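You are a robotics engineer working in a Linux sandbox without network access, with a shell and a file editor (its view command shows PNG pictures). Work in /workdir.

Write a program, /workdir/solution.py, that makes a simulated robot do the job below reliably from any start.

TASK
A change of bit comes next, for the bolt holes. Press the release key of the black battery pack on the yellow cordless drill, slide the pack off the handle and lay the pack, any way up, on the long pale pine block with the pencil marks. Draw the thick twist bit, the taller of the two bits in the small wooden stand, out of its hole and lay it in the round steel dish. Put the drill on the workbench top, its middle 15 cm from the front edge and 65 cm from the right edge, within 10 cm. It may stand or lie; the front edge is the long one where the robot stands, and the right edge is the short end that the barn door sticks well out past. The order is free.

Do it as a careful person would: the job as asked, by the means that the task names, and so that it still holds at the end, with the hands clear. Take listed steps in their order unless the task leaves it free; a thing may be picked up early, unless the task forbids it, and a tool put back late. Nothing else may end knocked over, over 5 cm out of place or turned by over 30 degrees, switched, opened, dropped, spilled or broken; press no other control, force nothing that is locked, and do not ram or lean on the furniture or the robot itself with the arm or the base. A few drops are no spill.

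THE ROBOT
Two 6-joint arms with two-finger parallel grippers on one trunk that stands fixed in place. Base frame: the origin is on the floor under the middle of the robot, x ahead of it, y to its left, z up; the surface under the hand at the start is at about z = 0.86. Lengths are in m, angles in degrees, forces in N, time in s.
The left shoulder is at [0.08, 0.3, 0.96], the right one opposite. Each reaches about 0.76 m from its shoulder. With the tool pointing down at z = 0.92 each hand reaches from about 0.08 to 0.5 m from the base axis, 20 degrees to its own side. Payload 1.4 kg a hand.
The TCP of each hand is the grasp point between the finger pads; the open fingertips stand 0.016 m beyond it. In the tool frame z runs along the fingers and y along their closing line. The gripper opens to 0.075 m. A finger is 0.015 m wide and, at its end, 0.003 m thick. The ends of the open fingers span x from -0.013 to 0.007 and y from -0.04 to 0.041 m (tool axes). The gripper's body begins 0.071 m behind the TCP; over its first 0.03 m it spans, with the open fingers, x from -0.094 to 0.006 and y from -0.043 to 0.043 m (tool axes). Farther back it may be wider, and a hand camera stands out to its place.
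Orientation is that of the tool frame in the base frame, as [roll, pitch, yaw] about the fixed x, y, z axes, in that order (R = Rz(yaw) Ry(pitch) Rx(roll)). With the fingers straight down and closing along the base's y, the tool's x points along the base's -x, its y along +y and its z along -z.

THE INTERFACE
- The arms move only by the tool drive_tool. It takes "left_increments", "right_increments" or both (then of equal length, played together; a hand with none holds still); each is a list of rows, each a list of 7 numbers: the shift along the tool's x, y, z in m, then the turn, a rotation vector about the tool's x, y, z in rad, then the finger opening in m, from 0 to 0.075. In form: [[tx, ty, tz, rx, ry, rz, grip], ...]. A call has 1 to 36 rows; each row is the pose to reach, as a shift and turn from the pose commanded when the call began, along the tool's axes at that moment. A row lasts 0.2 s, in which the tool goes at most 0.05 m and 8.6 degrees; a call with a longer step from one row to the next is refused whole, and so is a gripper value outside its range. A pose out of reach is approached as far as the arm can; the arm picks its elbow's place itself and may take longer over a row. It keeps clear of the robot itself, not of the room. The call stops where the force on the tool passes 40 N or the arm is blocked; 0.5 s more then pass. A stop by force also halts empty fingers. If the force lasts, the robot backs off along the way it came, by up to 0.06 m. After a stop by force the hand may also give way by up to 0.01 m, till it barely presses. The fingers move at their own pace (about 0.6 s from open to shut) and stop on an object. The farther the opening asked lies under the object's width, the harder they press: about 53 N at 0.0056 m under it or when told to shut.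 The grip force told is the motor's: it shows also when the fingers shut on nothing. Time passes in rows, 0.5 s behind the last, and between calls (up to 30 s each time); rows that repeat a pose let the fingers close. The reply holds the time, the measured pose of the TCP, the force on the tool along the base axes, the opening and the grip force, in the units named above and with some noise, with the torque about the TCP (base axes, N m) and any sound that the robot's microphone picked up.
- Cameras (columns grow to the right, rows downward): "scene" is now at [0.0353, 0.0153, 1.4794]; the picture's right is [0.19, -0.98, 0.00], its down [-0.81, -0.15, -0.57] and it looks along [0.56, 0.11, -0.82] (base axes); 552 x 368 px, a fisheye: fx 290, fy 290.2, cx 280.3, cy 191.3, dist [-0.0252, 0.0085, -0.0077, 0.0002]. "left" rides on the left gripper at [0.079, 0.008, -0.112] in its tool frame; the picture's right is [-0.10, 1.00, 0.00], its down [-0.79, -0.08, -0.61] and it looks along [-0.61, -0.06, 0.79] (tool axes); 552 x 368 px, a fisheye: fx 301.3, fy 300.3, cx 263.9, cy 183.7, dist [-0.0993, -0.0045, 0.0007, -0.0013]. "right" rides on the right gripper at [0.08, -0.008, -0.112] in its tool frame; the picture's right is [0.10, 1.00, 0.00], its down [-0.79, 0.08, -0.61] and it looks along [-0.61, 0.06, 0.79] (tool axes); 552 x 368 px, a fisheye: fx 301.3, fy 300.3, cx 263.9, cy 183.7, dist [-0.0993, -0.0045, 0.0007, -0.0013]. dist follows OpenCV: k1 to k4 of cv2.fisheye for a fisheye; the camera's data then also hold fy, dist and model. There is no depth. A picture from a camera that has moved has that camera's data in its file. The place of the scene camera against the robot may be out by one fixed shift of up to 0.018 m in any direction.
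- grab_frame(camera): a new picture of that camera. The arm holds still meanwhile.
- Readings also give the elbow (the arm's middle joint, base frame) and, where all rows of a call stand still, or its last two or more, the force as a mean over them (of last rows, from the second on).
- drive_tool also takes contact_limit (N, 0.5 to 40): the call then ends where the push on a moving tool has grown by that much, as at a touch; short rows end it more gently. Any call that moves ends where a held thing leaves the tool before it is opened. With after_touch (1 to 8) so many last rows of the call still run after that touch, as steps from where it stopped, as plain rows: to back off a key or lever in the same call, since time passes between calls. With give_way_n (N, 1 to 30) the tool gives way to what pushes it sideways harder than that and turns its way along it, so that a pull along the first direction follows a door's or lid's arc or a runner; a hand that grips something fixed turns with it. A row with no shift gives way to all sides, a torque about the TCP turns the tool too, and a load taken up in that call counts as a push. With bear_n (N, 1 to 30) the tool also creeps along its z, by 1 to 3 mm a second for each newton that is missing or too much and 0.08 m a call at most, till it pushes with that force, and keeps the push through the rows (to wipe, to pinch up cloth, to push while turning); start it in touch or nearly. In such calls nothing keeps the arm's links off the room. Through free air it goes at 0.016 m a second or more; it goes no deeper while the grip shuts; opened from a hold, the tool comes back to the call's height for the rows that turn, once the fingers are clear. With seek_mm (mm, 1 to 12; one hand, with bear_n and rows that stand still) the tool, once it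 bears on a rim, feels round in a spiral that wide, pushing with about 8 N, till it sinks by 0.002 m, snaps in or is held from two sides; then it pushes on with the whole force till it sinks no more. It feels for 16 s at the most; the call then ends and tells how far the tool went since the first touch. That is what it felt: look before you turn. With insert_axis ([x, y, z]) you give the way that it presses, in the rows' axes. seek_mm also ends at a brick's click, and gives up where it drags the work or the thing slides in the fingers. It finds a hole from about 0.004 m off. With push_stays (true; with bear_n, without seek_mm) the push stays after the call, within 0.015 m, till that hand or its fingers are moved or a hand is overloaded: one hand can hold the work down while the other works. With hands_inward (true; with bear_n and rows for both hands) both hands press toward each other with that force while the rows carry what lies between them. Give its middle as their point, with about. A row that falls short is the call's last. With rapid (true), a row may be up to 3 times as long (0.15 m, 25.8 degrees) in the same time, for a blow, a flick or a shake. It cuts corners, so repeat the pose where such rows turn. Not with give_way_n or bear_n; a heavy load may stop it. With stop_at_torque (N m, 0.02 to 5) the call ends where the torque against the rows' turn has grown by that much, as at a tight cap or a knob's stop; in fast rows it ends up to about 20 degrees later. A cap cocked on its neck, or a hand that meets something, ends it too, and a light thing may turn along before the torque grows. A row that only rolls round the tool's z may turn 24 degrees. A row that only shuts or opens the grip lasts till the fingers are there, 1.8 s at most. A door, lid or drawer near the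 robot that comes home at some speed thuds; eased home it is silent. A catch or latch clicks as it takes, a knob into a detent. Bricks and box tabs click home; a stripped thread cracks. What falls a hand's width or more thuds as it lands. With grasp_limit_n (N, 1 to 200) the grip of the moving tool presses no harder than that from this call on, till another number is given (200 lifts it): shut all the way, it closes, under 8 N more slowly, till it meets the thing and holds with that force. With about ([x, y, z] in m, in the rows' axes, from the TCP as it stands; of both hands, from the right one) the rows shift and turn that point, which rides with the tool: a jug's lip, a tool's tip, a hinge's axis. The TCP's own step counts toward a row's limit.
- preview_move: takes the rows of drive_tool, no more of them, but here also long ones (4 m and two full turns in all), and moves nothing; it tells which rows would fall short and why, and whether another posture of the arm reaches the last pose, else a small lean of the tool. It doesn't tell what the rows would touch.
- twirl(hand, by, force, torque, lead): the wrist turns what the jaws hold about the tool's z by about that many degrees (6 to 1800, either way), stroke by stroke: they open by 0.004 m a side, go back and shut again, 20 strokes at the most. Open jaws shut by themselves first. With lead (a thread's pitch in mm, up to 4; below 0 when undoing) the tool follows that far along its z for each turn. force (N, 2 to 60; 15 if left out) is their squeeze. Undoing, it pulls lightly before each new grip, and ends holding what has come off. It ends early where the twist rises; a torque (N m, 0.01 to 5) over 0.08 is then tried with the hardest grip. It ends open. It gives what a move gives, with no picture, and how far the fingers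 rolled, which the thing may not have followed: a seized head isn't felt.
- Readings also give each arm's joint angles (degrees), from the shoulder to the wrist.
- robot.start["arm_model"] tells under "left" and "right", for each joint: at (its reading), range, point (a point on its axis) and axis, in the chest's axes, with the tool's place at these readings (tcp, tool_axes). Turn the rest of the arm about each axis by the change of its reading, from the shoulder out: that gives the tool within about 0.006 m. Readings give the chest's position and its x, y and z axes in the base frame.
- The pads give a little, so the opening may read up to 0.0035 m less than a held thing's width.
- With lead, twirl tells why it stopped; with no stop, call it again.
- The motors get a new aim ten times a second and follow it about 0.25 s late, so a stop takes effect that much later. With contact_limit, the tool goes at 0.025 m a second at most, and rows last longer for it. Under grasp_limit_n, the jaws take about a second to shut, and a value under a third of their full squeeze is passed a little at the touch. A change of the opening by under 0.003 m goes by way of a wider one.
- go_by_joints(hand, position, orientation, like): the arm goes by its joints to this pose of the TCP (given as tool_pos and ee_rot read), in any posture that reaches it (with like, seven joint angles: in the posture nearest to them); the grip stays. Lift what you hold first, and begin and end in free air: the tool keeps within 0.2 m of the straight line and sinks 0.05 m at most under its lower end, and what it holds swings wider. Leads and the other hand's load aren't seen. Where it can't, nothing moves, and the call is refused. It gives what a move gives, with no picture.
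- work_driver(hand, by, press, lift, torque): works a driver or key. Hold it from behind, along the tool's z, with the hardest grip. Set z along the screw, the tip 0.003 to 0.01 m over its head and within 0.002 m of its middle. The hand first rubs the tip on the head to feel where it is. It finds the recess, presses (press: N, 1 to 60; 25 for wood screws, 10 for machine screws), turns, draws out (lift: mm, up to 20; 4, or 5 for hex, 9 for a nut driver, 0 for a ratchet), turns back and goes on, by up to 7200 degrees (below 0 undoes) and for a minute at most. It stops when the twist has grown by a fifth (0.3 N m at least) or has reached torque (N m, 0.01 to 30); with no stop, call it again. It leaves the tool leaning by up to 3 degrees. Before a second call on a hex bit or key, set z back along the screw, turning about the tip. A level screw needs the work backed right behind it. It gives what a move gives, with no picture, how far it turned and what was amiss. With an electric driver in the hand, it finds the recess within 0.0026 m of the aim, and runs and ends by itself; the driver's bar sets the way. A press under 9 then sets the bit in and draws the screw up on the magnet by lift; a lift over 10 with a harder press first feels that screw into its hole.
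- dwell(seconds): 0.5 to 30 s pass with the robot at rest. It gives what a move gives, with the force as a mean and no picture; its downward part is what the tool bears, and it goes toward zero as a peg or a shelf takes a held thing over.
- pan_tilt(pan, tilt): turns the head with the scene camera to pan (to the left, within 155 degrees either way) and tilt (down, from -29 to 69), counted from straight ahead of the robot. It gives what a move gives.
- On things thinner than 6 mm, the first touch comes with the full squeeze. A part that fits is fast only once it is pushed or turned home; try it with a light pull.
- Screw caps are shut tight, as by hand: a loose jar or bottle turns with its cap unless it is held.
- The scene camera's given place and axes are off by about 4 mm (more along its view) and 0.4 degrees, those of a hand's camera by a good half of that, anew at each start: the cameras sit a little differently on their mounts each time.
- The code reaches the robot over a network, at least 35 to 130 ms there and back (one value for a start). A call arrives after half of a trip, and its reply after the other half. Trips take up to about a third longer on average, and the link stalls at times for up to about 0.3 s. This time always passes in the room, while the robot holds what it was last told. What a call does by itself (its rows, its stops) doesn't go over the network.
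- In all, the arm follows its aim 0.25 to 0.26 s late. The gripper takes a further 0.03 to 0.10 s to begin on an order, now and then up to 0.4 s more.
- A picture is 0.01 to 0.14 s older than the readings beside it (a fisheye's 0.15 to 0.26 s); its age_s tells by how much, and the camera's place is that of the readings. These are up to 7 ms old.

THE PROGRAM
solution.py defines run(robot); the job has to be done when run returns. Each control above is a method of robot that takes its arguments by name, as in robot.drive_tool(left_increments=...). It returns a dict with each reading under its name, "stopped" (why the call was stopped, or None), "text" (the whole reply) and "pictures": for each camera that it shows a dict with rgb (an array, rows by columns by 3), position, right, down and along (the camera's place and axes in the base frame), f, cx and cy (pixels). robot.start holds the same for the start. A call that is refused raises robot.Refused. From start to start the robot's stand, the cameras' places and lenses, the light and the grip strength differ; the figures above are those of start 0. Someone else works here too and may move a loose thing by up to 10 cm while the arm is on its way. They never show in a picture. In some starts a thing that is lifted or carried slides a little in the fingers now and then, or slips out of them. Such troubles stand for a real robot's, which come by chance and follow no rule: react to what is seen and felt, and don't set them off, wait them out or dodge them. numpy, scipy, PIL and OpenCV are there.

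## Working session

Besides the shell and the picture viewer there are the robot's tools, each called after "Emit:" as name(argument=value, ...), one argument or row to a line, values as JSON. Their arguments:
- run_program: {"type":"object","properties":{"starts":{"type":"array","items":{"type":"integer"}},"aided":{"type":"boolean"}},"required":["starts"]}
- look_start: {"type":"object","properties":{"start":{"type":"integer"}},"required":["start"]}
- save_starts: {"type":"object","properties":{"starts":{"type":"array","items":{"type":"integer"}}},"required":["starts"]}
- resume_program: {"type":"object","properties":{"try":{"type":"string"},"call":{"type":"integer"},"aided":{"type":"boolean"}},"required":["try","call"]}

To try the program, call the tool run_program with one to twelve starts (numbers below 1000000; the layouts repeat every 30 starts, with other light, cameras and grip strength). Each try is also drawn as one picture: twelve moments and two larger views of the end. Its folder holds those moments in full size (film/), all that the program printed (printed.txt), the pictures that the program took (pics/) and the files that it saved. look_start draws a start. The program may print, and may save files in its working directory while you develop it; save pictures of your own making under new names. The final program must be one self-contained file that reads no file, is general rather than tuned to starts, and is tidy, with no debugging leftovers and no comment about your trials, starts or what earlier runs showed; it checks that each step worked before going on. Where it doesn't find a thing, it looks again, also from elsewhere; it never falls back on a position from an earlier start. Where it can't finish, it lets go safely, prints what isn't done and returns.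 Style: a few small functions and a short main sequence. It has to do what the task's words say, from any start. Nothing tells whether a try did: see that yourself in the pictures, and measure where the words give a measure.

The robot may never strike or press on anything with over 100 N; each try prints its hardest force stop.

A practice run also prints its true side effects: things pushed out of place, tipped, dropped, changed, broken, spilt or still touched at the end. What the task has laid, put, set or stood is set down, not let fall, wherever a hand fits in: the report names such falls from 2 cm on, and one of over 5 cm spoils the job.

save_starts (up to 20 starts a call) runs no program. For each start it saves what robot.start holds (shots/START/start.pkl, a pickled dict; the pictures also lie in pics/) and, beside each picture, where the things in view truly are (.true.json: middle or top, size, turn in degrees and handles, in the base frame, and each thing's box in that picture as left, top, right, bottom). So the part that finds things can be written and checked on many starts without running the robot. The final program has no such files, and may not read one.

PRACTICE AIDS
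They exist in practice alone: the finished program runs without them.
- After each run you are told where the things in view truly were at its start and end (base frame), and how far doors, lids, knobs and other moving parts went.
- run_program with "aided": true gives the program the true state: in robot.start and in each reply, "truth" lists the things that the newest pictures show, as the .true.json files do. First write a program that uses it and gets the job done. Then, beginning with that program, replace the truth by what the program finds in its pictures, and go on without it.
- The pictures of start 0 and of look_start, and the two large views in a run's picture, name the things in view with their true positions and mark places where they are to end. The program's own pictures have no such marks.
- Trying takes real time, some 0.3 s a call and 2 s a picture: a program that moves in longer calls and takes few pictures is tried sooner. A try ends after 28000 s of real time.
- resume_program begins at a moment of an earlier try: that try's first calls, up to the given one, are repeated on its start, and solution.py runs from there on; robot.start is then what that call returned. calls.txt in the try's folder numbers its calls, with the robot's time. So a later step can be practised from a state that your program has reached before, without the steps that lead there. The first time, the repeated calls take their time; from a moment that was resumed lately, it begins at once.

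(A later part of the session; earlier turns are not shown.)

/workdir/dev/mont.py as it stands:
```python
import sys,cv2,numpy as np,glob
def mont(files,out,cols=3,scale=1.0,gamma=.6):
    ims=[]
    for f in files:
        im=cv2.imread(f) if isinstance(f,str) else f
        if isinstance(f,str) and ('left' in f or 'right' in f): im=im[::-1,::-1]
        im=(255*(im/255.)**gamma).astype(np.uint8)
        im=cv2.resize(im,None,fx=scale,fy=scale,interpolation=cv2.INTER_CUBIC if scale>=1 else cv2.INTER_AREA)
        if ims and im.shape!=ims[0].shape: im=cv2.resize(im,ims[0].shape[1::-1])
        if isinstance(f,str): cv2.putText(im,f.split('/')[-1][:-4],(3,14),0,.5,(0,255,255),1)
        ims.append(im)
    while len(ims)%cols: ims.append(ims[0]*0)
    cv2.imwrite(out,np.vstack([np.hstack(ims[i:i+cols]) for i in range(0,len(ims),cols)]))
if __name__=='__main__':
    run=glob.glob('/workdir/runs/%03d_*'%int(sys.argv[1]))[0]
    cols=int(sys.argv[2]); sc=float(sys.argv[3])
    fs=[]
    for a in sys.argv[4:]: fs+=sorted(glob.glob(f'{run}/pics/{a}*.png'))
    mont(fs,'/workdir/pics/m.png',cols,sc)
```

```bash
cd /workdir && cat src/f_task.py src/z_dev.py
```

```text
# ---------------------------------------------------------------- taking and laying down

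STANDOFF = 0.11


def best(options, what):
    """The option with the highest merit (its first entry), without the merit."""
    merit, *option = max(options, key=lambda entry: entry[0], default=[-np.inf])
    print("best", what, round(merit, 1))  # dev
    if merit < -60:
        raise Trouble(f"there is no safe way to {what}")
    return option


def grasp_options(shop, arms, thing, grasps, opening, force=NO_FORCE, crowd=None):
    """(merit, arm, grasp) for each grasp (a tool pose in the thing's frame) that is in reach, the best first."""
    options = [(shop.merit(arm, [backed(thing.pose @ grasp, by) for by in (0, 0.04, STANDOFF)], opening, force, crowd), arm, grasp)
               for arm in arms for grasp in grasps]
    return sorted((option for option in options if np.isfinite(option[0])), key=lambda option: -option[0])


def take(shop, arm, thing, grasp, opening, widths):
    """Closes in on the grasp, looking twice on the way, and grips; the grip must come out within widths."""
    print("take", thing.name, arm.side, grasp.round(2)[:3].tolist())  # dev
    arm.grip = opening
    shop.travel(arm, backed(thing.pose @ grasp, STANDOFF))
    shop.sight(arm, thing)
    arm.line(backed(thing.pose @ grasp, 0.05))
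    arm.settle(0.003)
    shop.sight(arm, thing, 0.4 * HAND_PLAY)
    arm.line(backed(thing.pose @ grasp, 0.045))
    arm.line(thing.pose @ grasp, pace=0.008)
    arm.settle(0.003)
    shop.hand_view(arm)  # dev
    arm.set_grip(0)
    if not widths[0] < arm.opening < widths[1]:
        raise Trouble(f"the {arm.side} hand missed its grip on the {thing.name}")


def release(arm, opening, retreat):
    arm.relax()
    if arm.held is not None:
        arm.held.pose, arm.held = arm.pose @ arm.hold, None
    arm.set_grip(opening)
    arm.line(shift(retreat) @ arm.goal, pace=0.01)


# ---------------------------------------------------------------- the bit

BIT_OPENING = 0.034


def draw_bit(shop):
    stand = shop.stand
    grasps = [BIT_SEAT @ shift(0.01 * Z) @ turn(Z, yaw) @ turn(Y, -70) @ DOWN for yaw in range(0, 360, 10)]
    arm, grasp = best(grasp_options(shop, [shop.right], stand, grasps, BIT_OPENING), "take the bit")
    take(shop, arm, stand, grasp, BIT_OPENING, (0.004, 0.012))
    arm.relax()
    stand.solids, arm.held, arm.hold = STAND, shop.bit, inv(arm.pose) @ stand.pose @ BIT_SEAT
    shop.hand_view(arm)  # dev
    arm.line(shift(0.065 * Z) @ arm.goal, pace=0.005)
    shop.hand_view(arm)  # dev
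    shop.scene_view()  # dev
    return arm


def lay_bit(shop, arm):
    dish = shop.dish
    ends = [shift(0.034 * Z) @ turn(Z, yaw) @ turn(X, 85) @ turn(Z, roll) @ inv(arm.hold)
            for yaw in range(0, 360, 15) for roll in range(0, 360, 10)]
    end, = best([(shop.merit(arm, [shift(up * Z) @ dish.pose @ end for up in (0, 0.08)], BIT_OPENING) - 20 * end[2, 2], end) for end in ends], "lay the bit in the dish")
    print((dish.pose @ end).round(2)[:3].tolist())  # dev
    shop.travel(arm, backed(shift(0.02 * Z) @ dish.pose @ end, 0.08))
    shop.sight(arm, dish)
    shop.scene_view()  # dev
    arm.line(shift(0.04 * Z) @ dish.pose @ end)
    arm.settle(0.003)
    shop.sight(arm, dish, 0.4 * HAND_PLAY)
    arm.line(dish.pose @ end, pace=0.006)
    arm.settle(0.003)
    shop.hand_view(arm)  # dev
    release(arm, BIT_OPENING, -0.07 * arm.goal[:3, 2])
    shop.hand_view(arm)  # dev


# ---------------------------------------------------------------- the drill

HANDLE_OPENING = 0.068
HANDLE_WIDTHS = (0.03, 0.058)


def handle_grasp(lean, swing):
    """A tool pose in the drill's frame, across the handle and clear of the trigger, with the camera toward the head."""
    return backed(shift([0, 0.022, 0.04]) @ turn(Y, lean) @ turn(X, swing) @ DOWN @ turn(Z, -90), 0.004)


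def key_grasp(lean, flip=0):
    """A tool pose in the pack's frame that pinches its free end, with one finger on the release key."""
    return backed(shift([0, 0.125, 0.11]) @ turn(Y, lean) @ DOWN @ turn(Z, flip), 0.008)


HANDLE_GRASPS = [handle_grasp(lean, swing) for lean in range(-180, 180, 5) for swing in (15, 20, 25)]
KEY_GRASPS = [key_grasp(lean, flip) for lean in range(-110, 111, 5) for flip in (0, 180)]


def drill_goal(shop):
    return place(shop.bench.pose, [0.15, 0.65, 0])


def drill_places(shop):
    """(merit, pose) of places for the drill near its goal, where both hands can work on it."""
    drill, places = shop.drill, []
    centred = shift(-place(drill.pose, DRILL_MIDDLE) * [1, 1, 0] - BENCH_Z * Z) @ drill.pose
    for offset, yaw in itertools.product(grid((-0.04, 0.05), (-0.04, 0.05), 0, 0.02), range(-30, 31, 6)):
        pose = shift(drill_goal(shop) + offset) @ turn(Z, yaw) @ centred
        swept = np.vstack([drill.corners(on_way)[::5] for on_way in straight(drill.pose, pose, 0.05)])
        room = min(thing.gap(swept).min() for thing in shop.standing() if thing is not drill)
        reach = min(shop.right.margin(pose @ handle_grasp(-60, 20)), shop.left.margin(pose @ shift(0.1 * Z) @ key_grasp(-40)))
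        places.append((0.5 * np.clip(reach, -20, 35) - 1000 * max(0.04 - room, 0) - 200 * norm(offset), pose))
    return places


def move_drill(shop):
    """Slides the drill to its goal, with the hand bearing as much of its weight as the outstretched arm can."""
    drill, relief, places = shop.drill, 7 * Z, drill_places(shop)
    grasps = [option for arm in shop.arms for option in grasp_options(shop, [arm], drill, HANDLE_GRASPS, HANDLE_OPENING, relief)[:3]]
    arm, grasp, pose = best([(merit + worth + min(arm.margin(backed(pose @ grasp, 0.06)) - 12, 0), arm, grasp, pose)
                             for merit, arm, grasp in grasps for worth, pose in places], "move the drill")
    print('place', (place(pose, DRILL_MIDDLE) - drill_goal(shop)).round(3), pose[:2, 0].round(2))  # dev
    take(shop, arm, drill, grasp, HANDLE_OPENING, HANDLE_WIDTHS)
    arm.held, arm.hold = drill, inv(arm.pose) @ drill.pose
    arm.relax()
    arm.line(arm.goal, relief)
    arm.line(pose @ inv(arm.hold), pace=0.008)
    release(arm, HANDLE_OPENING, -0.07 * arm.goal[:3, 2])


# ---------------------------------------------------------------- the pack

SLIDE = 0.1
PACK_WEIGHT = 6.5 * Z


def pull_pack(shop):
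    drill, puller, holder = shop.drill, shop.left, shop.right
    rail, options = drill.pose[:3, 2], []
    for merit, _, key in grasp_options(shop, [puller], drill, KEY_GRASPS, WIDE, 15 * rail):
        if puller.margin(shift(SLIDE * rail) @ drill.pose @ key, PACK_WEIGHT) > 15:
            crowd = puller.balls(drill.pose @ key, 0.05)
            options += [(merit + worth, key, handle) for worth, _, handle in
                        grasp_options(shop, [holder], drill, HANDLE_GRASPS, HANDLE_OPENING, -10 * rail, crowd)]
    key, handle = best(options, "take off the pack")
    take(shop, puller, drill, key, WIDE, (0.044, 0.052))
    puller.relax()
    take(shop, holder, drill, handle, HANDLE_OPENING, HANDLE_WIDTHS)
    holder.relax()
    holder.line(holder.goal, -rail * min(12, 0.07 / holder.give(rail)))
    puller.relax()
    start = puller.goal
    puller.held, puller.hold = shop.pack, inv(puller.pose) @ drill.pose
    while distance(start, puller.goal) < 0.015:
        puller.strain(rail, 0.012)
    drill.solids = DRILL
    puller.line(shift(SLIDE * rail) @ start, PACK_WEIGHT, pace=0.008)
    shop.hand_view(puller)  # dev
    return puller


def lay_pack(shop, arm):
    block, pack = shop.block, shop.pack
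    ends = []
    for rest, yaw in itertools.product(pack.rests, range(0, 360, 15)):
        turned_pack = turn(Z, yaw) @ rest
        offset = np.r_[-place(turned_pack, PACK[0].middle)[:2], 0.038 - pack.corners(turned_pack)[:, 2].min()]
        ends.append(shift(offset) @ turned_pack @ inv(arm.hold))
    end, = best([(shop.merit(arm, [shift(up * Z) @ block.pose @ end for up in (0, 0.04)], WIDE, PACK_WEIGHT)
                  - 20 * norm(step_between(arm.goal, block.pose @ end)[3:]), end) for end in ends], "lay the pack on the block")
    aside = 0.08 * unit((arm.goal - block.pose @ end)[:3, 3] * [1, 1, 0])
    arm.line(shift(aside + 0.04 * Z) @ block.pose @ end)
    shop.sight(arm, block)
    shop.scene_view()  # dev
    arm.line(shift(0.02 * Z) @ block.pose @ end)
    arm.settle(0.005)
    shop.hand_view(arm)  # dev
    shop.hand_view(shop.right)  # dev
    shop.scene_view()  # dev
    arm.line(block.pose @ end, NO_FORCE, pace=0.005)
    release(arm, WIDE, -0.07 * arm.goal[:3, 2])
    shop.hand_view(arm)  # dev


def run(robot):
    shop = Shop(robot)
    for arm in shop.arms:
        arm.line(shift(0.07 * Z) @ arm.goal, pace=0.03)
        shop.park(arm)
    shop.survey()
    lay_bit(shop, draw_bit(shop))
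    shop.park(shop.right)
    shop.survey()
    move_drill(shop)
    for arm in shop.arms:
        shop.park(arm)
    shop.survey()
    lay_pack(shop, pull_pack(shop))
    release(shop.right, HANDLE_OPENING, -0.07 * shop.right.goal[:3, 2])
    for arm in shop.arms:
        shop.park(arm)
    shop.survey()


# ======== development only
import time as _tm, pickle as _pk, traceback as _tb
_LOG=[]; _N=[0]; _STATE={}
_SHORT={'cordless drill':'D','black battery pack':'P','3/8 inch twist bit':'B','steel parts dish':'dish','pine test block':'blk','bit stand':'st'}
def note(kind,thing,view,camera,*vals):
    _N[0]+=1
    f=lambda v: (f'{v:.2f}' if np.ndim(v)==0 else str((np.array(v[:3])*1000).round().astype(int))+str(np.degrees(v[3:]).round(1)))
    pose=thing.pose
    for a in _STATE['shop'].arms:
        if a.held is thing: pose=a.pose@a.hold
    at='' if pose is None else f'{pose[:3,3].round(3)} {Rotation.from_matrix(pose[:3,:3]).as_rotvec(degrees=True).round()}'
    print(f'[{_N[0]}]',kind,thing.name,at,*map(f,vals))
    _LOG.append(dict(note=kind,n=_N[0],thing=thing.name,nsol=len(thing.solids),pose=pose,camera=camera,cam0=view.camera,hidden=view.hidden,vals=vals,arms={a.side:(a.pose,a.held and a.held.name,a.hold) for a in _STATE['shop'].arms},things={t.name:(t.pose,len(t.solids)) for t in _STATE['shop'].standing()}))
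    im=np.ascontiguousarray((255*(view.picture['rgb'][...,::-1]/255.)**.6).astype(np.uint8))
    for t,p in [(thing,pose)]+[(t,t.pose) for t in _STATE['shop'].standing() if t is not thing]:
        if p is not None:
            for u in view.project(view.in_sight(t,p,camera)[0],camera): cv2.circle(im,(int(u[0]+.5),int(u[1]+.5)),0,(0,255,0) if t is thing else (255,255,0),-1)
    if view.camera[2,3]<1.35: im=np.ascontiguousarray(im[::-1,::-1])
    cv2.putText(im,f'{_N[0]} {kind} {thing.name}',(3,14),0,.5,(0,255,255),1)
    cv2.imwrite(f'n{_N[0]:03d}.png',im)
class _Spy:
    def __init__(s,r): s._r=r; s.start=r.start; s.Refused=r.Refused; s._n=0; s._last={}
    def __getattr__(s,name):
        def call(**kw):
            t0=_tm.time(); rep=getattr(s._r,name)(**kw); s._n+=1; _STATE[name]=_STATE.get(name,0)+_tm.time()-t0
            _LOG.append(dict(call=name,n=s._n,kw=kw,rep=rep))
            o=''
            if name=='drive_tool':
                side='left' if 'left_increments' in kw else 'right'
                a=getattr(_STATE['shop'],side); a.reply=rep; e=step_between(a.goal,a.pose)
                o=f" #{s._n} t{rep['t']:.0f} {side[0]} {a.pose[:3,3].round(3)} e{(e[:3]*1000).round().astype(int)}{np.degrees(e[3:]).round().astype(int)} f{a.force.round().astype(int)} F{np.round(rep[side+'_ft_force']).astype(int)} o{rep[side+'_opening']*1000:.1f}"
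            for t in rep.get('truth') or []:
                k=_SHORT.get(t['name']); v=np.r_[np.array(t.get('centre',[0,0,0]))*1000,t.get('yaw',0),t.get('tilt',0)]
                if k and (k not in s._last or np.abs(v-s._last[k]).max()>1.5): s._last[k]=v; o+=f' {k}{v.round().astype(int)}'
            extra=[l for l in rep['text'].split('\n') if not l.startswith(('t:','left_','right_','chest','head','left joints','right joints','taken'))]
            if extra or rep['stopped']: o+=f" !{rep['stopped'] or ''} {extra}"
            if o: print(' '.join(o.split()).replace('[ ','['))
            return rep
        return call
_run=run; _init=Shop.__init__
def _new(self,robot): _STATE['shop']=self; _init(self,robot)
Shop.__init__=_new
def run(robot):
    import builtins,sys
    out=open('trace.txt','w'); tail=[]
    def p(*a,**k):
        builtins.print(*a,file=out,flush=True)
        if sys._getframe(1).f_code.co_name not in('call','note') and isinstance(a[0],str) and a[0][:1].isupper(): tail.append(' '.join(map(str,a)))
    globals()['print']=p
    t0=_tm.time()
    try: _run(_Spy(robot))
    except Exception: tail.append(_tb.format_exc()[-600:]); builtins.print(_tb.format_exc(),file=out,flush=True)
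    p('times',round(_tm.time()-t0),round(_tm.process_time()),{k:round(v) for k,v in _STATE.items() if k!='shop'})
    _pk.dump([robot.start]+_LOG,open('log.pkl','wb')); builtins.print('\n'.join(tail[-12:]))
```

View /workdir/start0/pics/000_scene.png

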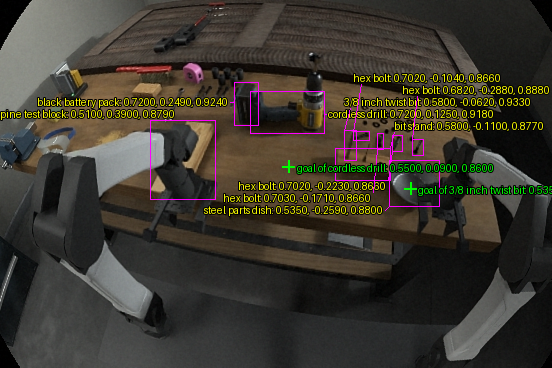

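```bash
cd /workdir && ls runs | tail -20 && ls runs/014_start8 | head -80 && cut -c1-200 runs/014_start8/trace.txt | head -150; cat dev/load.py dev/nm.py dev/sights.py dev/t20.py
```

```text
002_start1
004_start5
005_start5
006_start5
007_start0
007_start1
007_start2
007_start8
008_start0
009_start0
010_start0
011_start0
012_start0
013_start0
014_start0
014_start8
calls.txt
film
film.png
log.pkl
n001.png
n002.png
n003.png
n004.png
n005.png
n006.png
n007.png
n008.png
n009.png
n010.png
n011.png
n012.png
n013.png
n014.png
n015.png
n016.png
n017.png
n018.png
n019.png
n020.png
n021.png
n022.png
n023.png
n024.png
n025.png
n026.png
n027.png
pics
printed.txt
solution.py
trace.txt
#1 t1 l [0.374 0.407 0.954] e[-1 -1 -5][0 1 0] f[0 0 0] F[-1 -1 -3] o74.9 D[620 -25 918 -180 1] P[620 99 924 -180 1] blk[410 240 879 -90 0] B[480 -212 933 180 0] dish[435 -409 880 180 0] st[480 -260 8
#2 t5 l [0.2 0.5 1.06] e[0 0 0][0 1 0] f[0 0 0] F[2 1 2] o74.9
#3 t7 r [0.304 -0.302 0.95 ] e[-3 0 -4][0 1 0] f[0 0 0] F[-3 1 -2] o74.9
#4 t11 r [0.2 -0.5 1.06] e[0 0 0][0 0 0] f[0 0 0] F[2 -1 1] o74.9
[1] survey drill [ 0.615 -0.012  0.859] [-1.  0. -2.] 0.46 0.63
[2] survey pine block [0.457 0.255 0.86 ] [  -0.   -0. -180.] 0.56 0.43
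[3] survey dish [ 0.426 -0.392  0.86 ] [ 0.  0. 26.] 0.73 0.82
[4] survey bit stand [ 0.476 -0.247  0.86 ] [0. 0. 0.] 0.53 0.57
best take the bit 12.5
take bit stand right [[-0.32, 0.34, 0.88, 0.0], [0.12, 0.94, -0.32, 0.05], [-0.94, 0.0, -0.34, 0.08]]
#8 t28 r [0.308 -0.138 1.009] e[-70 26 29][1 0 0] f[0 0 0] F[0 2 2] o33.6
#9 t30 r [0.379 -0.163 0.985] e[1 1 5][1 0 0] f[0 0 0] F[-2 1 3] o33.6
[5] sight bit stand [ 0.477 -0.248  0.86 ] [ 0.  0. -1.] 0.50 [-8 14 -2][-5.6  2.7  1.4]
#12 t35 r [0.432 -0.184 0.961] e[-2 0 0][0 0 0] f[0 0 0] F[-3 -2 0] o33.6
[6] sight bit stand [ 0.475 -0.249  0.86 ] [ 0.  0. -1.] 0.47 [-2 -1 -3][ 0.3 -0.2 -0.1]
#15 t39 r [0.433 -0.187 0.956] e[-3 -1 -2][0 0 0] f[0 0 0] F[-2 -1 0] o33.6
#16 t41 r [0.473 -0.202 0.942] e[-3 -1 -1][0 0 0] f[0 0 0] F[-2 0 2] o33.6
#17 t42 r [0.475 -0.202 0.943] e[-1 0 0][0 0 0] f[0 0 0] F[-3 -1 0] o33.6
#20 t44 r [0.476 -0.201 0.944] e[0 0 1][0 0 0] f[0 0 0] F[-3 -2 0] o7.4
#21 t45 r [0.476 -0.201 0.944] e[0 0 0][0 0 0] f[0 0 0] F[1 0 0] o7.4
#24 t51 r [0.474 -0.202 0.997] e[-2 -1 -11][-1 1 0] f[0 0 0] F[-1 0 -4] o7.4 B[477 -214 986 -180 1] st[478 -261 877 -89 0]
best lay the bit in the dish -10.4
[[-0.19, -0.93, 0.3, 0.43], [-0.95, 0.1, -0.29, -0.38], [0.24, -0.34, -0.91, 0.89]]
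#29 t60 r [0.402 -0.357 0.99 ] e[0 1 3][0 0 0] f[0 0 0] F[0 0 1] o7.4 B[412 -377 1000 -86 80]
[7] sight dish [ 0.426 -0.393  0.86 ] [ 0.  0. 26.] 0.52 [ 4 10  6][ 2.3 -0.4 -0.3]
#34 t66 r [0.427 -0.38 0.937] e[0 3 2][0 0 0] f[0 0 0] F[0 2 1] o7.4 B[434 -409 941 -82 82]
#35 t67 r [0.427 -0.383 0.937] e[0 0 2][0 0 0] f[0 0 0] F[0 1 0] o7.4 B[434 -412 941 -82 82]
[8] sight dish [ 0.426 -0.393  0.86 ] [ 0.  0. 26.] 0.51 [-1  0  1][0.1 1.2 0. ]
#38 t72 r [0.427 -0.383 0.897] e[0 -1 2][0 0 0] f[0 0 0] F[0 0 2] o7.4 B[434 -412 900 -90 82] dish[435 -413 880 -179 0]
#41 t74 r [0.427 -0.382 0.896] e[0 1 -1][0 0 0] f[0 0 0] F[1 0 0] o7.4
#42 t75 r [0.427 -0.383 0.897] e[0 0 0][0 0 0] f[0 0 0] F[0 0 -1] o34.6 B[433 -409 893 -152 84]
#43 t78 r [0.405 -0.363 0.954] e[-1 0 -7][0 1 0] f[0 0 0] F[0 -1 -1] o34.6
#46 t84 r [0.199 -0.5 1.056] e[-1 0 -4][0 1 0] f[0 0 0] F[1 0 0] o34.6
[9] survey drill [ 0.615 -0.012  0.859] [-1.  0. -2.] 0.46 0.66
[10] survey pine block [0.458 0.255 0.86 ] [  -0.   -0. -180.] 0.55 0.44
[11] survey dish [ 0.427 -0.394  0.86 ] [  -0.   -0. -157.] 0.74 0.82
[12] survey bit stand [ 0.474 -0.248  0.86 ] [  -0.   -0. -178.] 0.55 0.75
best move the drill 17.8
place [ 0.    -0.     0.057] [ 0.9  -0.44]
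take drill right [[0.26, -0.64, 0.72, -0.0], [-0.94, 0.0, 0.34, 0.02], [-0.22, -0.77, -0.6, 0.04]]
#50 t102 r [0.532 -0.024 0.975] e[0 1 7][1 0 0] f[0 0 0] F[0 2 2] o68.5
#51 t102 r [0.532 -0.024 0.975] e[0 0 7][1 0 0] f[0 0 0] F[0 1 1] o68.5
[13] sight drill [ 0.618 -0.01   0.859] [-1.  0. -4.] 0.44 [ 1 -8  0][-3.5 -2.5 -2.3]
#54 t107 r [0.577 -0.004 0.935] e[-2 -1 3][0 -1 0] f[0 0 0] F[-4 -3 1] o68.5
#55 t108 r [0.58 -0.003 0.934] e[1 0 2][0 0 0] f[0 0 0] F[-5 -4 0] o68.5
[14] sight drill [ 0.617 -0.007  0.859] [-1.  0. -4.] 0.42 [ 1 -4 -3][ 0.7 -1.7 -0.1]
#58 t113 r [0.585 0. 0.93 ] e[2 -2 2][0 0 0] f[0 0 0] F[-4 -4 0] o68.5
#59 t115 r [0.616 0.016 0.904] e[0 1 3][0 0 0] f[0 0 0] F[-11 -7 -1] o68.5
#60 t116 r [0.617 0.016 0.904] e[1 1 3][0 0 0] f[0 0 0] F[-2 0 1] o68.5
#63 t119 r [0.614 0.016 0.898] e[-2 1 -3][-1 1 1] f[0 0 0] F[-1 0 3] o48.6 D[620 -25 918 180 1] P[620 99 924 180 1]
#64 t120 r [0.613 0.017 0.899] e[0 1 0][0 0 0] f[0 0 0] F[2 1 0] o48.3
#65 t122 r [0.614 0.017 0.902] e[0 1 3][0 0 1] f[0 0 7] F[2 2 -6] o48.3
#66 t127 r [0.454 -0.025 0.897] e[4 0 -1][-1 1 1] f[0 0 7] F[5 4 -6] o47.7 D[451 -68 918 158 1] P[496 47 924 158 1]
#67 t129 r [0.453 -0.025 0.895] e[0 0 -2][0 0 0] f[0 0 0] F[3 0 1] o47.7
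#68 t130 r [0.453 -0.025 0.895] e[0 0 0][0 0 0] f[0 0 0] F[1 -1 0] o47.7
#69 t131 r [0.457 -0.026 0.9 ] e[4 -1 5][0 -1 0] f[0 0 0] F[1 2 1] o67.5
#70 t133 r [0.401 -0.023 0.936] e[2 1 -3][0 0 0] f[0 0 0] F[3 3 0] o67.5
#71 t142 r [0.343 -0.403 1.086] e[143 97 26][-17 13 42] f[0 0 0] F[1 1 0] o67.5
#72 t145 r [0.2 -0.502 1.061] e[0 -2 1][0 0 0] f[0 0 0] F[1 -1 2] o67.5
[15] survey drill [ 0.445 -0.055  0.859] [ -1.   0. -23.] 0.49 0.66
[16] survey pine block [0.407 0.255 0.86 ] [0. 0. 0.] 0.70 0.62
[17] survey dish [ 0.427 -0.394  0.86 ] [  0.   0. -49.] 0.73 0.83
[18] survey bit stand [ 0.474 -0.248  0.86 ] [0. 0. 1.] 0.49 0.74
best take off the pack 5.3
take drill left [[-0.77, 0.0, 0.64, -0.01], [0.0, 1.0, 0.0, 0.12], [-0.64, 0.0, -0.77, 0.12]]
#76 t162 l [0.422 0.095 1.055] e[-4 2 -2][0 1 0] f[0 0 0] F[-3 3 -3] o74.9
[19] sight drill [ 0.447 -0.054  0.859] [ -1.   0. -23.] 0.42 [-7 10 10][-1.  -2.5  0.5]
#79 t166 l [0.457 0.08 1.01 ] e[-5 1 -1][0 0 0] f[0 0 0] F[-3 2 -2] o74.9
#80 t167 l [0.462 0.078 1.013] e[0 -1 1][0 0 0] f[0 0 0] F[-5 2 -2] o74.9
[20] sight drill [ 0.45  -0.052  0.859] [ -1.   0. -22.] 0.38 [ 0  0 -3][-0.1 -0.5  0.5]
#83 t171 l [0.47 0.077 1.009] e[2 -2 2][0 -1 0] f[0 0 0] F[-3 1 -1] o74.9
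#84 t173 l [0.493 0.067 0.975] e[-1 -1 2][0 0 0] f[0 0 0] F[-4 2 -1] o74.9
#87 t176 l [0.495 0.066 0.976] e[1 -2 3][0 0 0] f[0 0 0] F[-4 2 0] o49.6 ! ['heard: click']
#88 t177 l [0.494 0.065 0.976] e[-1 -1 0][0 0 0] f[0 0 0] F[0 1 1] o49.6
take drill right [[0.37, -0.5, 0.78, -0.0], [-0.91, 0.0, 0.42, 0.02], [-0.21, -0.87, -0.45, 0.04]]
#89 t185 r [0.32 -0.088 1.137] e[-38 -47 186][2 3 -9] f[0 0 0] F[1 -1 0] o67.5
#90 t189 r [0.357 -0.04 0.955] e[-1 0 4][0 0 0] f[0 0 0] F[-1 2 2] o67.5
[21] sight drill [ 0.45  -0.049  0.859] [ -1.   0. -23.] 0.45 [4 3 4][-1.1  1.3  2.5]
#93 t193 r [0.409 -0.035 0.923] e[-3 -2 -1][0 0 0] f[0 0 0] F[-3 -2 2] o67.5
#94 t194 r [0.411 -0.032 0.924] e[0 1 0][0 0 0] f[0 0 0] F[-1 -1 1] o67.5
[22] sight drill [ 0.449 -0.048  0.859] [ -1.   0. -22.] 0.43 [-3 -1 -3][ 0.2 -1.2  0.8]
#97 t198 r [0.415 -0.031 0.923] e[1 0 2][1 0 0] f[0 0 0] F[-2 -2 1] o67.5
#98 t200 r [0.454 -0.027 0.904] e[0 0 3][0 0 0] f[0 0 0] F[-3 -3 1] o67.5
#101 t203 r [0.452 -0.026 0.899] e[-2 1 -2][0 1 0] f[0 0 0] F[-3 -1 0] o50.6
#102 t204 r [0.452 -0.026 0.899] e[0 0 0][0 0 0] f[0 0 0] F[-1 -1 1] o50.2
#103 t206 r [0.451 -0.024 0.895] e[-1 2 -4][0 0 1] f[0 0 -12] F[-3 -1 12] o50.2
#104 t207 l [0.493 0.064 0.976] e[0 -1 0][0 0 0] f[0 0 0] F[-1 0 0] o49.6
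#105 t208 l [0.494 0.064 0.976] e[0 -1 0][0 0 0] f[0 0 2] F[-2 2 -4] o49.6
#106 t210 l [0.494 0.064 0.977] e[0 -1 1][0 0 0] f[0 0 5] F[-1 0 -5] o49.6
#107 t211 l [0.495 0.065 0.977] e[1 0 0][0 0 0] f[0 0 7] F[-2 0 -9] o49.6
#108 t213 l [0.494 0.065 0.978] e[0 -1 0][0 0 0] f[0 0 9] F[-4 2 -13] o49.3
#109 t214 l [0.494 0.065 0.978] e[0 0 1][0 0 0] f[0 0 12] F[0 0 -12] o49.3
#110 t215 l [0.493 0.066 1. ] e[0 1 22][-1 -1 0] f[0 0 14] F[2 0 -7] o49.3 P[497 47 947 158 2] ! ['heard: pop']
#111 t219 l [0.486 0.071 1.079] e[-8 5 3][1 1 0] f[0 0 6] F[-10 5 -12] o49.3 P[489 53 1026 158 1]
best lay the pack on the block 10.0
#114 t223 l [0.432 0.177 1.044] e[-7 1 -4][1 3 0] f[0 0 6] F[5 -3 -2] o49.3 P[434 161 991 165 2]
[23] sight pine block [0.407 0.258 0.86 ] [0. 0. 1.] 0.65 [-5  7  0][-0.2 -1.6  0.6]
#119 t228 l [0.397 0.25 1.025] e[-7 0 -3][0 2 0] f[0 0 6] F[4 -1 -4] o49.3 P[404 230 972 166 3]
#120 t229 l [0.402 0.25 1.026] e[-3 0 -2][0 1 0] f[0 0 6] F[3 -1 -3] o49.3 P[409 230 973 166 2]
#127 t236 l [0.406 0.25 1.007] e[1 0 -1][0 0 0] f[0 0 0] F[0 -1 0] o49.3 P[414 230 955 166 1]
#128 t237 l [0.405 0.25 1.007] e[0 -1 0][0 0 0] f[0 0 0] F[0 0 -1] o49.3
#129 t238 l [0.405 0.25 1.007] e[-1 0 0][0 0 0] f[0 0 0] F[0 -1 0] o74.9
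#130 t240 l [0.363 0.261 1.056] e[1 -1 -4][0 1 0] f[0 0 0] F[0 0 -3] o74.9
#133 t244 r [0.453 -0.025 0.898] e[1 -1 3][0 -1 0] f[0 0 0] F[-1 0 0] o50.2
#134 t245 r [0.453 -0.025 0.899] e[0 0 0][0 0 0] f[0 0 0] F[1 1 0] o50.2
#135 t246 r [0.455 -0.026 0.904] e[2 -1 5][0 -1 0] f[0 0 0] F[0 0 1] o68.2
#136 t248 r [0.394 -0.03 0.929] e[2 2 -2][0 0 0] f[0 0 0] F[2 1 -2] o68.2
#137 t254 l [0.201 0.499 1.062] e[1 -1 2][0 0 0] f[0 0 0] F[2 0 3] o74.9
#138 t262 r [0.316 -0.433 1.062] e[116 67 2][-19 11 36] f[0 0 0] F[-2 2 -3] o68.2
#139 t264 r [0.2 -0.502 1.06 ] e[0 -2 0][0 0 0] f[0 0 0] F[2 -1 1] o68.2
[24] survey drill [ 0.446 -0.059  0.859] [ -1.   0. -24.] 0.46 0.68
[25] survey pine block [0.387 0.255 0.86 ] [0. 0. 0.] 0.50 0.63
[26] survey dish [ 0.427 -0.394  0.86 ] [  -0.   -0. -157.] 0.73 0.82
[27] survey bit stand [ 0.474 -0.247  0.86 ] [0. 0. 1.] 0.47 0.72
times 454 49 {'drive_tool': 301, 'pan_tilt': 6, 'dwell': 54, 'grab_frame': 46}
import glob,pickle,time,json,sys
for _f in sorted(glob.glob('/workdir/src/[a-y]_*.py')): exec(compile(open(_f).read(),_f,'exec'))
from mont import mont
def bright(rgb,s=1,g=.6):
    im=(255*(rgb[...,::-1]/255.)**g).astype(np.uint8)
    return cv2.resize(im,None,fx=s,fy=s,interpolation=cv2.INTER_CUBIC)
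def over(im,v,th,pose,cam=None,s=1,col=(0,255,0)):
    cam=v.camera if cam is None else cam
    eye=place(inv(pose),cam[:3,3]); P,_,_=outline(th.solids,eye,.012*norm(eye-th.solids[0].middle)/s)
    for u in (v.project(place(pose,P),cam)+.5)*s-.5: cv2.circle(im,tuple(np.round(u).astype(int).tolist()),0,col,-1)
def seated(): return STAND+[Solid(place(BIT_SEAT,BIT[0].corners),'steel')]
OFF={}
for o,ss in [((0,0),[0,3,6,9,12,15,18]),((-.05,-.05),[1,4,7,10,13,16,19]),((0,-.05),[2,11,14,17,20,21,22,25,26,27]),((-.1,-.15),[5,8,23,24,28,29])]:
    for s in ss: OFF[s]=np.r_[o,0]
def truth(st):
    o=shift(OFF[st%30]); out={}
    for n,so,p in [('drill',DRILL+PACK,shift([.72,.1238,.8585])@turn(X,-1.15)),('block',BLOCK,shift([.51,.39,.86])),('stand',seated(),shift([.58,-.11,.86])),('dish',DISH,shift([.535,-.259,.86])),('bench',BENCH,shift([.4,-.56,.86]))]:
        out[n]=Thing(n,so); out[n].pose=o@p
    return out
def rdpose(rd,n):
    T=shift(rd[n+'_tool_pos']); T[:3,:3]=Rotation.from_euler('xyz',rd[n+'_ee_rot'],degrees=True).as_matrix(); return T
def handview(r):
    (n,c),=r['pictures'].items(); v=View(c); M=rdpose(r['read'],n)
    for h in hand_hulls(r['read'][n+'_opening']): v.hide(place(M,h))
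    return n,v,M
import sys,glob,cv2
from mont import mont
run=glob.glob('/workdir/runs/%03d_start%s'%(int(sys.argv[1]),sys.argv[2]))[0]
fs=[]
for a in sys.argv[5:]:
    if a[0]=='p': fs+=sorted(glob.glob(f'{run}/pics/{int(a[1:]):03d}*.png'))
    elif a[0]=='f': fs+=sorted(glob.glob(f'{run}/film/{int(a[1:]):02d}*.png'))
    elif a[0]=='l': fs+=sorted(glob.glob(f'{run}/pics/*.png'))[-int(a[1:]):]
    else: fs.append(cv2.imread(f'{run}/n{int(a):03d}.png'))
import numpy as np
fs=[f if isinstance(f,str) else (255*(f/255.)**(1/.6)).astype(np.uint8) for f in fs]
mont(fs,'/workdir/pics/m.png',int(sys.argv[3]),float(sys.argv[4]))
from load import *
def shapes(name,n):
    return {'drill':DRILL+PACK if n>len(DRILL) else DRILL,'pack':PACK,'pine block':BLOCK,'bit stand':STAND+SEATED_BIT if n>len(STAND) else STAND,'bit':BIT,'dish':DISH,'bench':BENCH}[name]
def sights(run,kind='sight'):
    L=pickle.load(open(f'/workdir/runs/{run}/log.pkl','rb'))
    for e in L[1:]:
        if e.get('call')=='grab_frame': (side,pic),=e['rep']['pictures'].items()
        if e.get('note')==kind:
            v=View(pic); v.hidden=e['hidden']; v.camera=e['cam0']
            things=[]
            for n,(p,k) in e['things'].items():
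                t=Thing(n,shapes(n,k)); t.pose=p; things.append(t)
            things.sort(key=lambda t:t.name!=e['thing'])
            yield dict(e,run=run,view=v,side=side,mount=e['arms'][side][0] if side!='scene' else v.camera,T=things)
from load import *
import load
OUT=[]
def note(kind,thing,view,cam,*vals):
    OUT.append(f"{thing.name[:5] if kind=='find' else kind} "+'/'.join(f'{v*100:.0f}' for v in vals)+(f" ({thing.pose[0,3]:.2f},{thing.pose[1,3]:.2f},{np.degrees(np.arctan2(thing.pose[1,0],thing.pose[0,0])):.0f})" if kind=='find' and thing.pose is not None else ''))
load.note=note
for run in sys.argv[1:]:
    L=pickle.load(open(f'../runs/{run}/log.pkl','rb'))
    class R: start=L[0]
    s=Shop(R); pt=False
    for e in L[1:]:
        if e.get('call')=='pan_tilt': pt=True
        if e.get('call')=='grab_frame' and pt:
            pt=False; v=View(e['rep']['pictures']['scene']); t=time.time()
            for th in s.things: th.pose=None
            find(v,s.bench,grid((0.45, 0.85), (0, 0.7), BENCH_Z - 0.06, 0.015),range(-20,21,2)); s.find_drill_and_pack(v); s.find_stand_and_bit(v)
            print(run,e['n'],round(time.time()-t),' '.join(OUT)); OUT.clear()
```

```bash
cd /workdir/dev && ls ../runs/014_start8/pics/*.png | xargs -n1 basename | tr '\n' ' ' && python3 nm.py 14 8 3 0.9 6 7 8 23 p9 p10
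```

```text
000_left.png 000_right.png 000_scene.png 009_scene.png 014_right.png 018_right.png 024_right.png 029_right.png 033_right.png 035_scene.png 039_right.png 041_scene.png 045_right.png 049_right.png 055_right.png 060_scene.png 065_right.png 070_right.png 076_right.png 092_scene.png 096_left.png 100_left.png 105_left.png 112_right.png 117_right.png 121_right.png 136_left.png 139_left.png 141_scene.png 145_left.png 147_right.png 149_scene.png 155_left.png 167_scene.png 
```

View /workdir/pics/m.png

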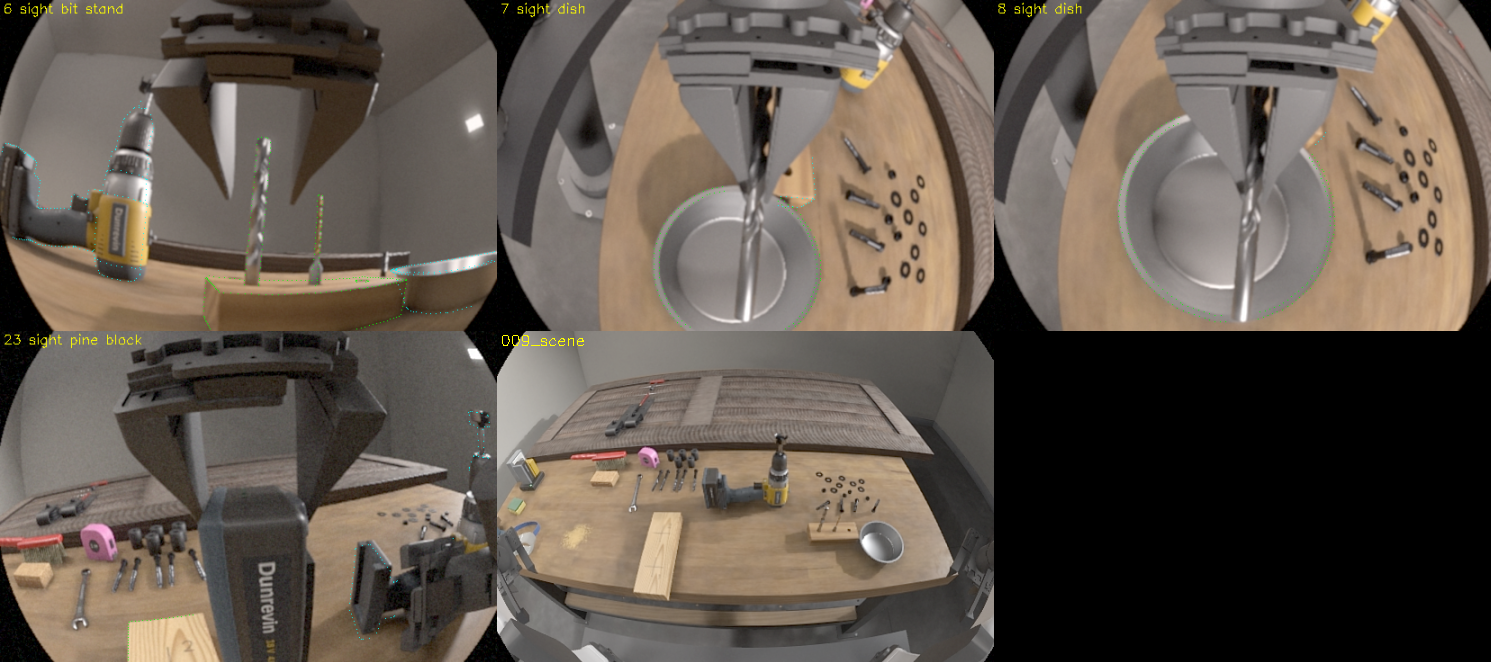

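```bash
cd /workdir/dev && python3 nm.py 14 8 2 1.2 p35 p41 p141 p149
```

```text
(no output)
```

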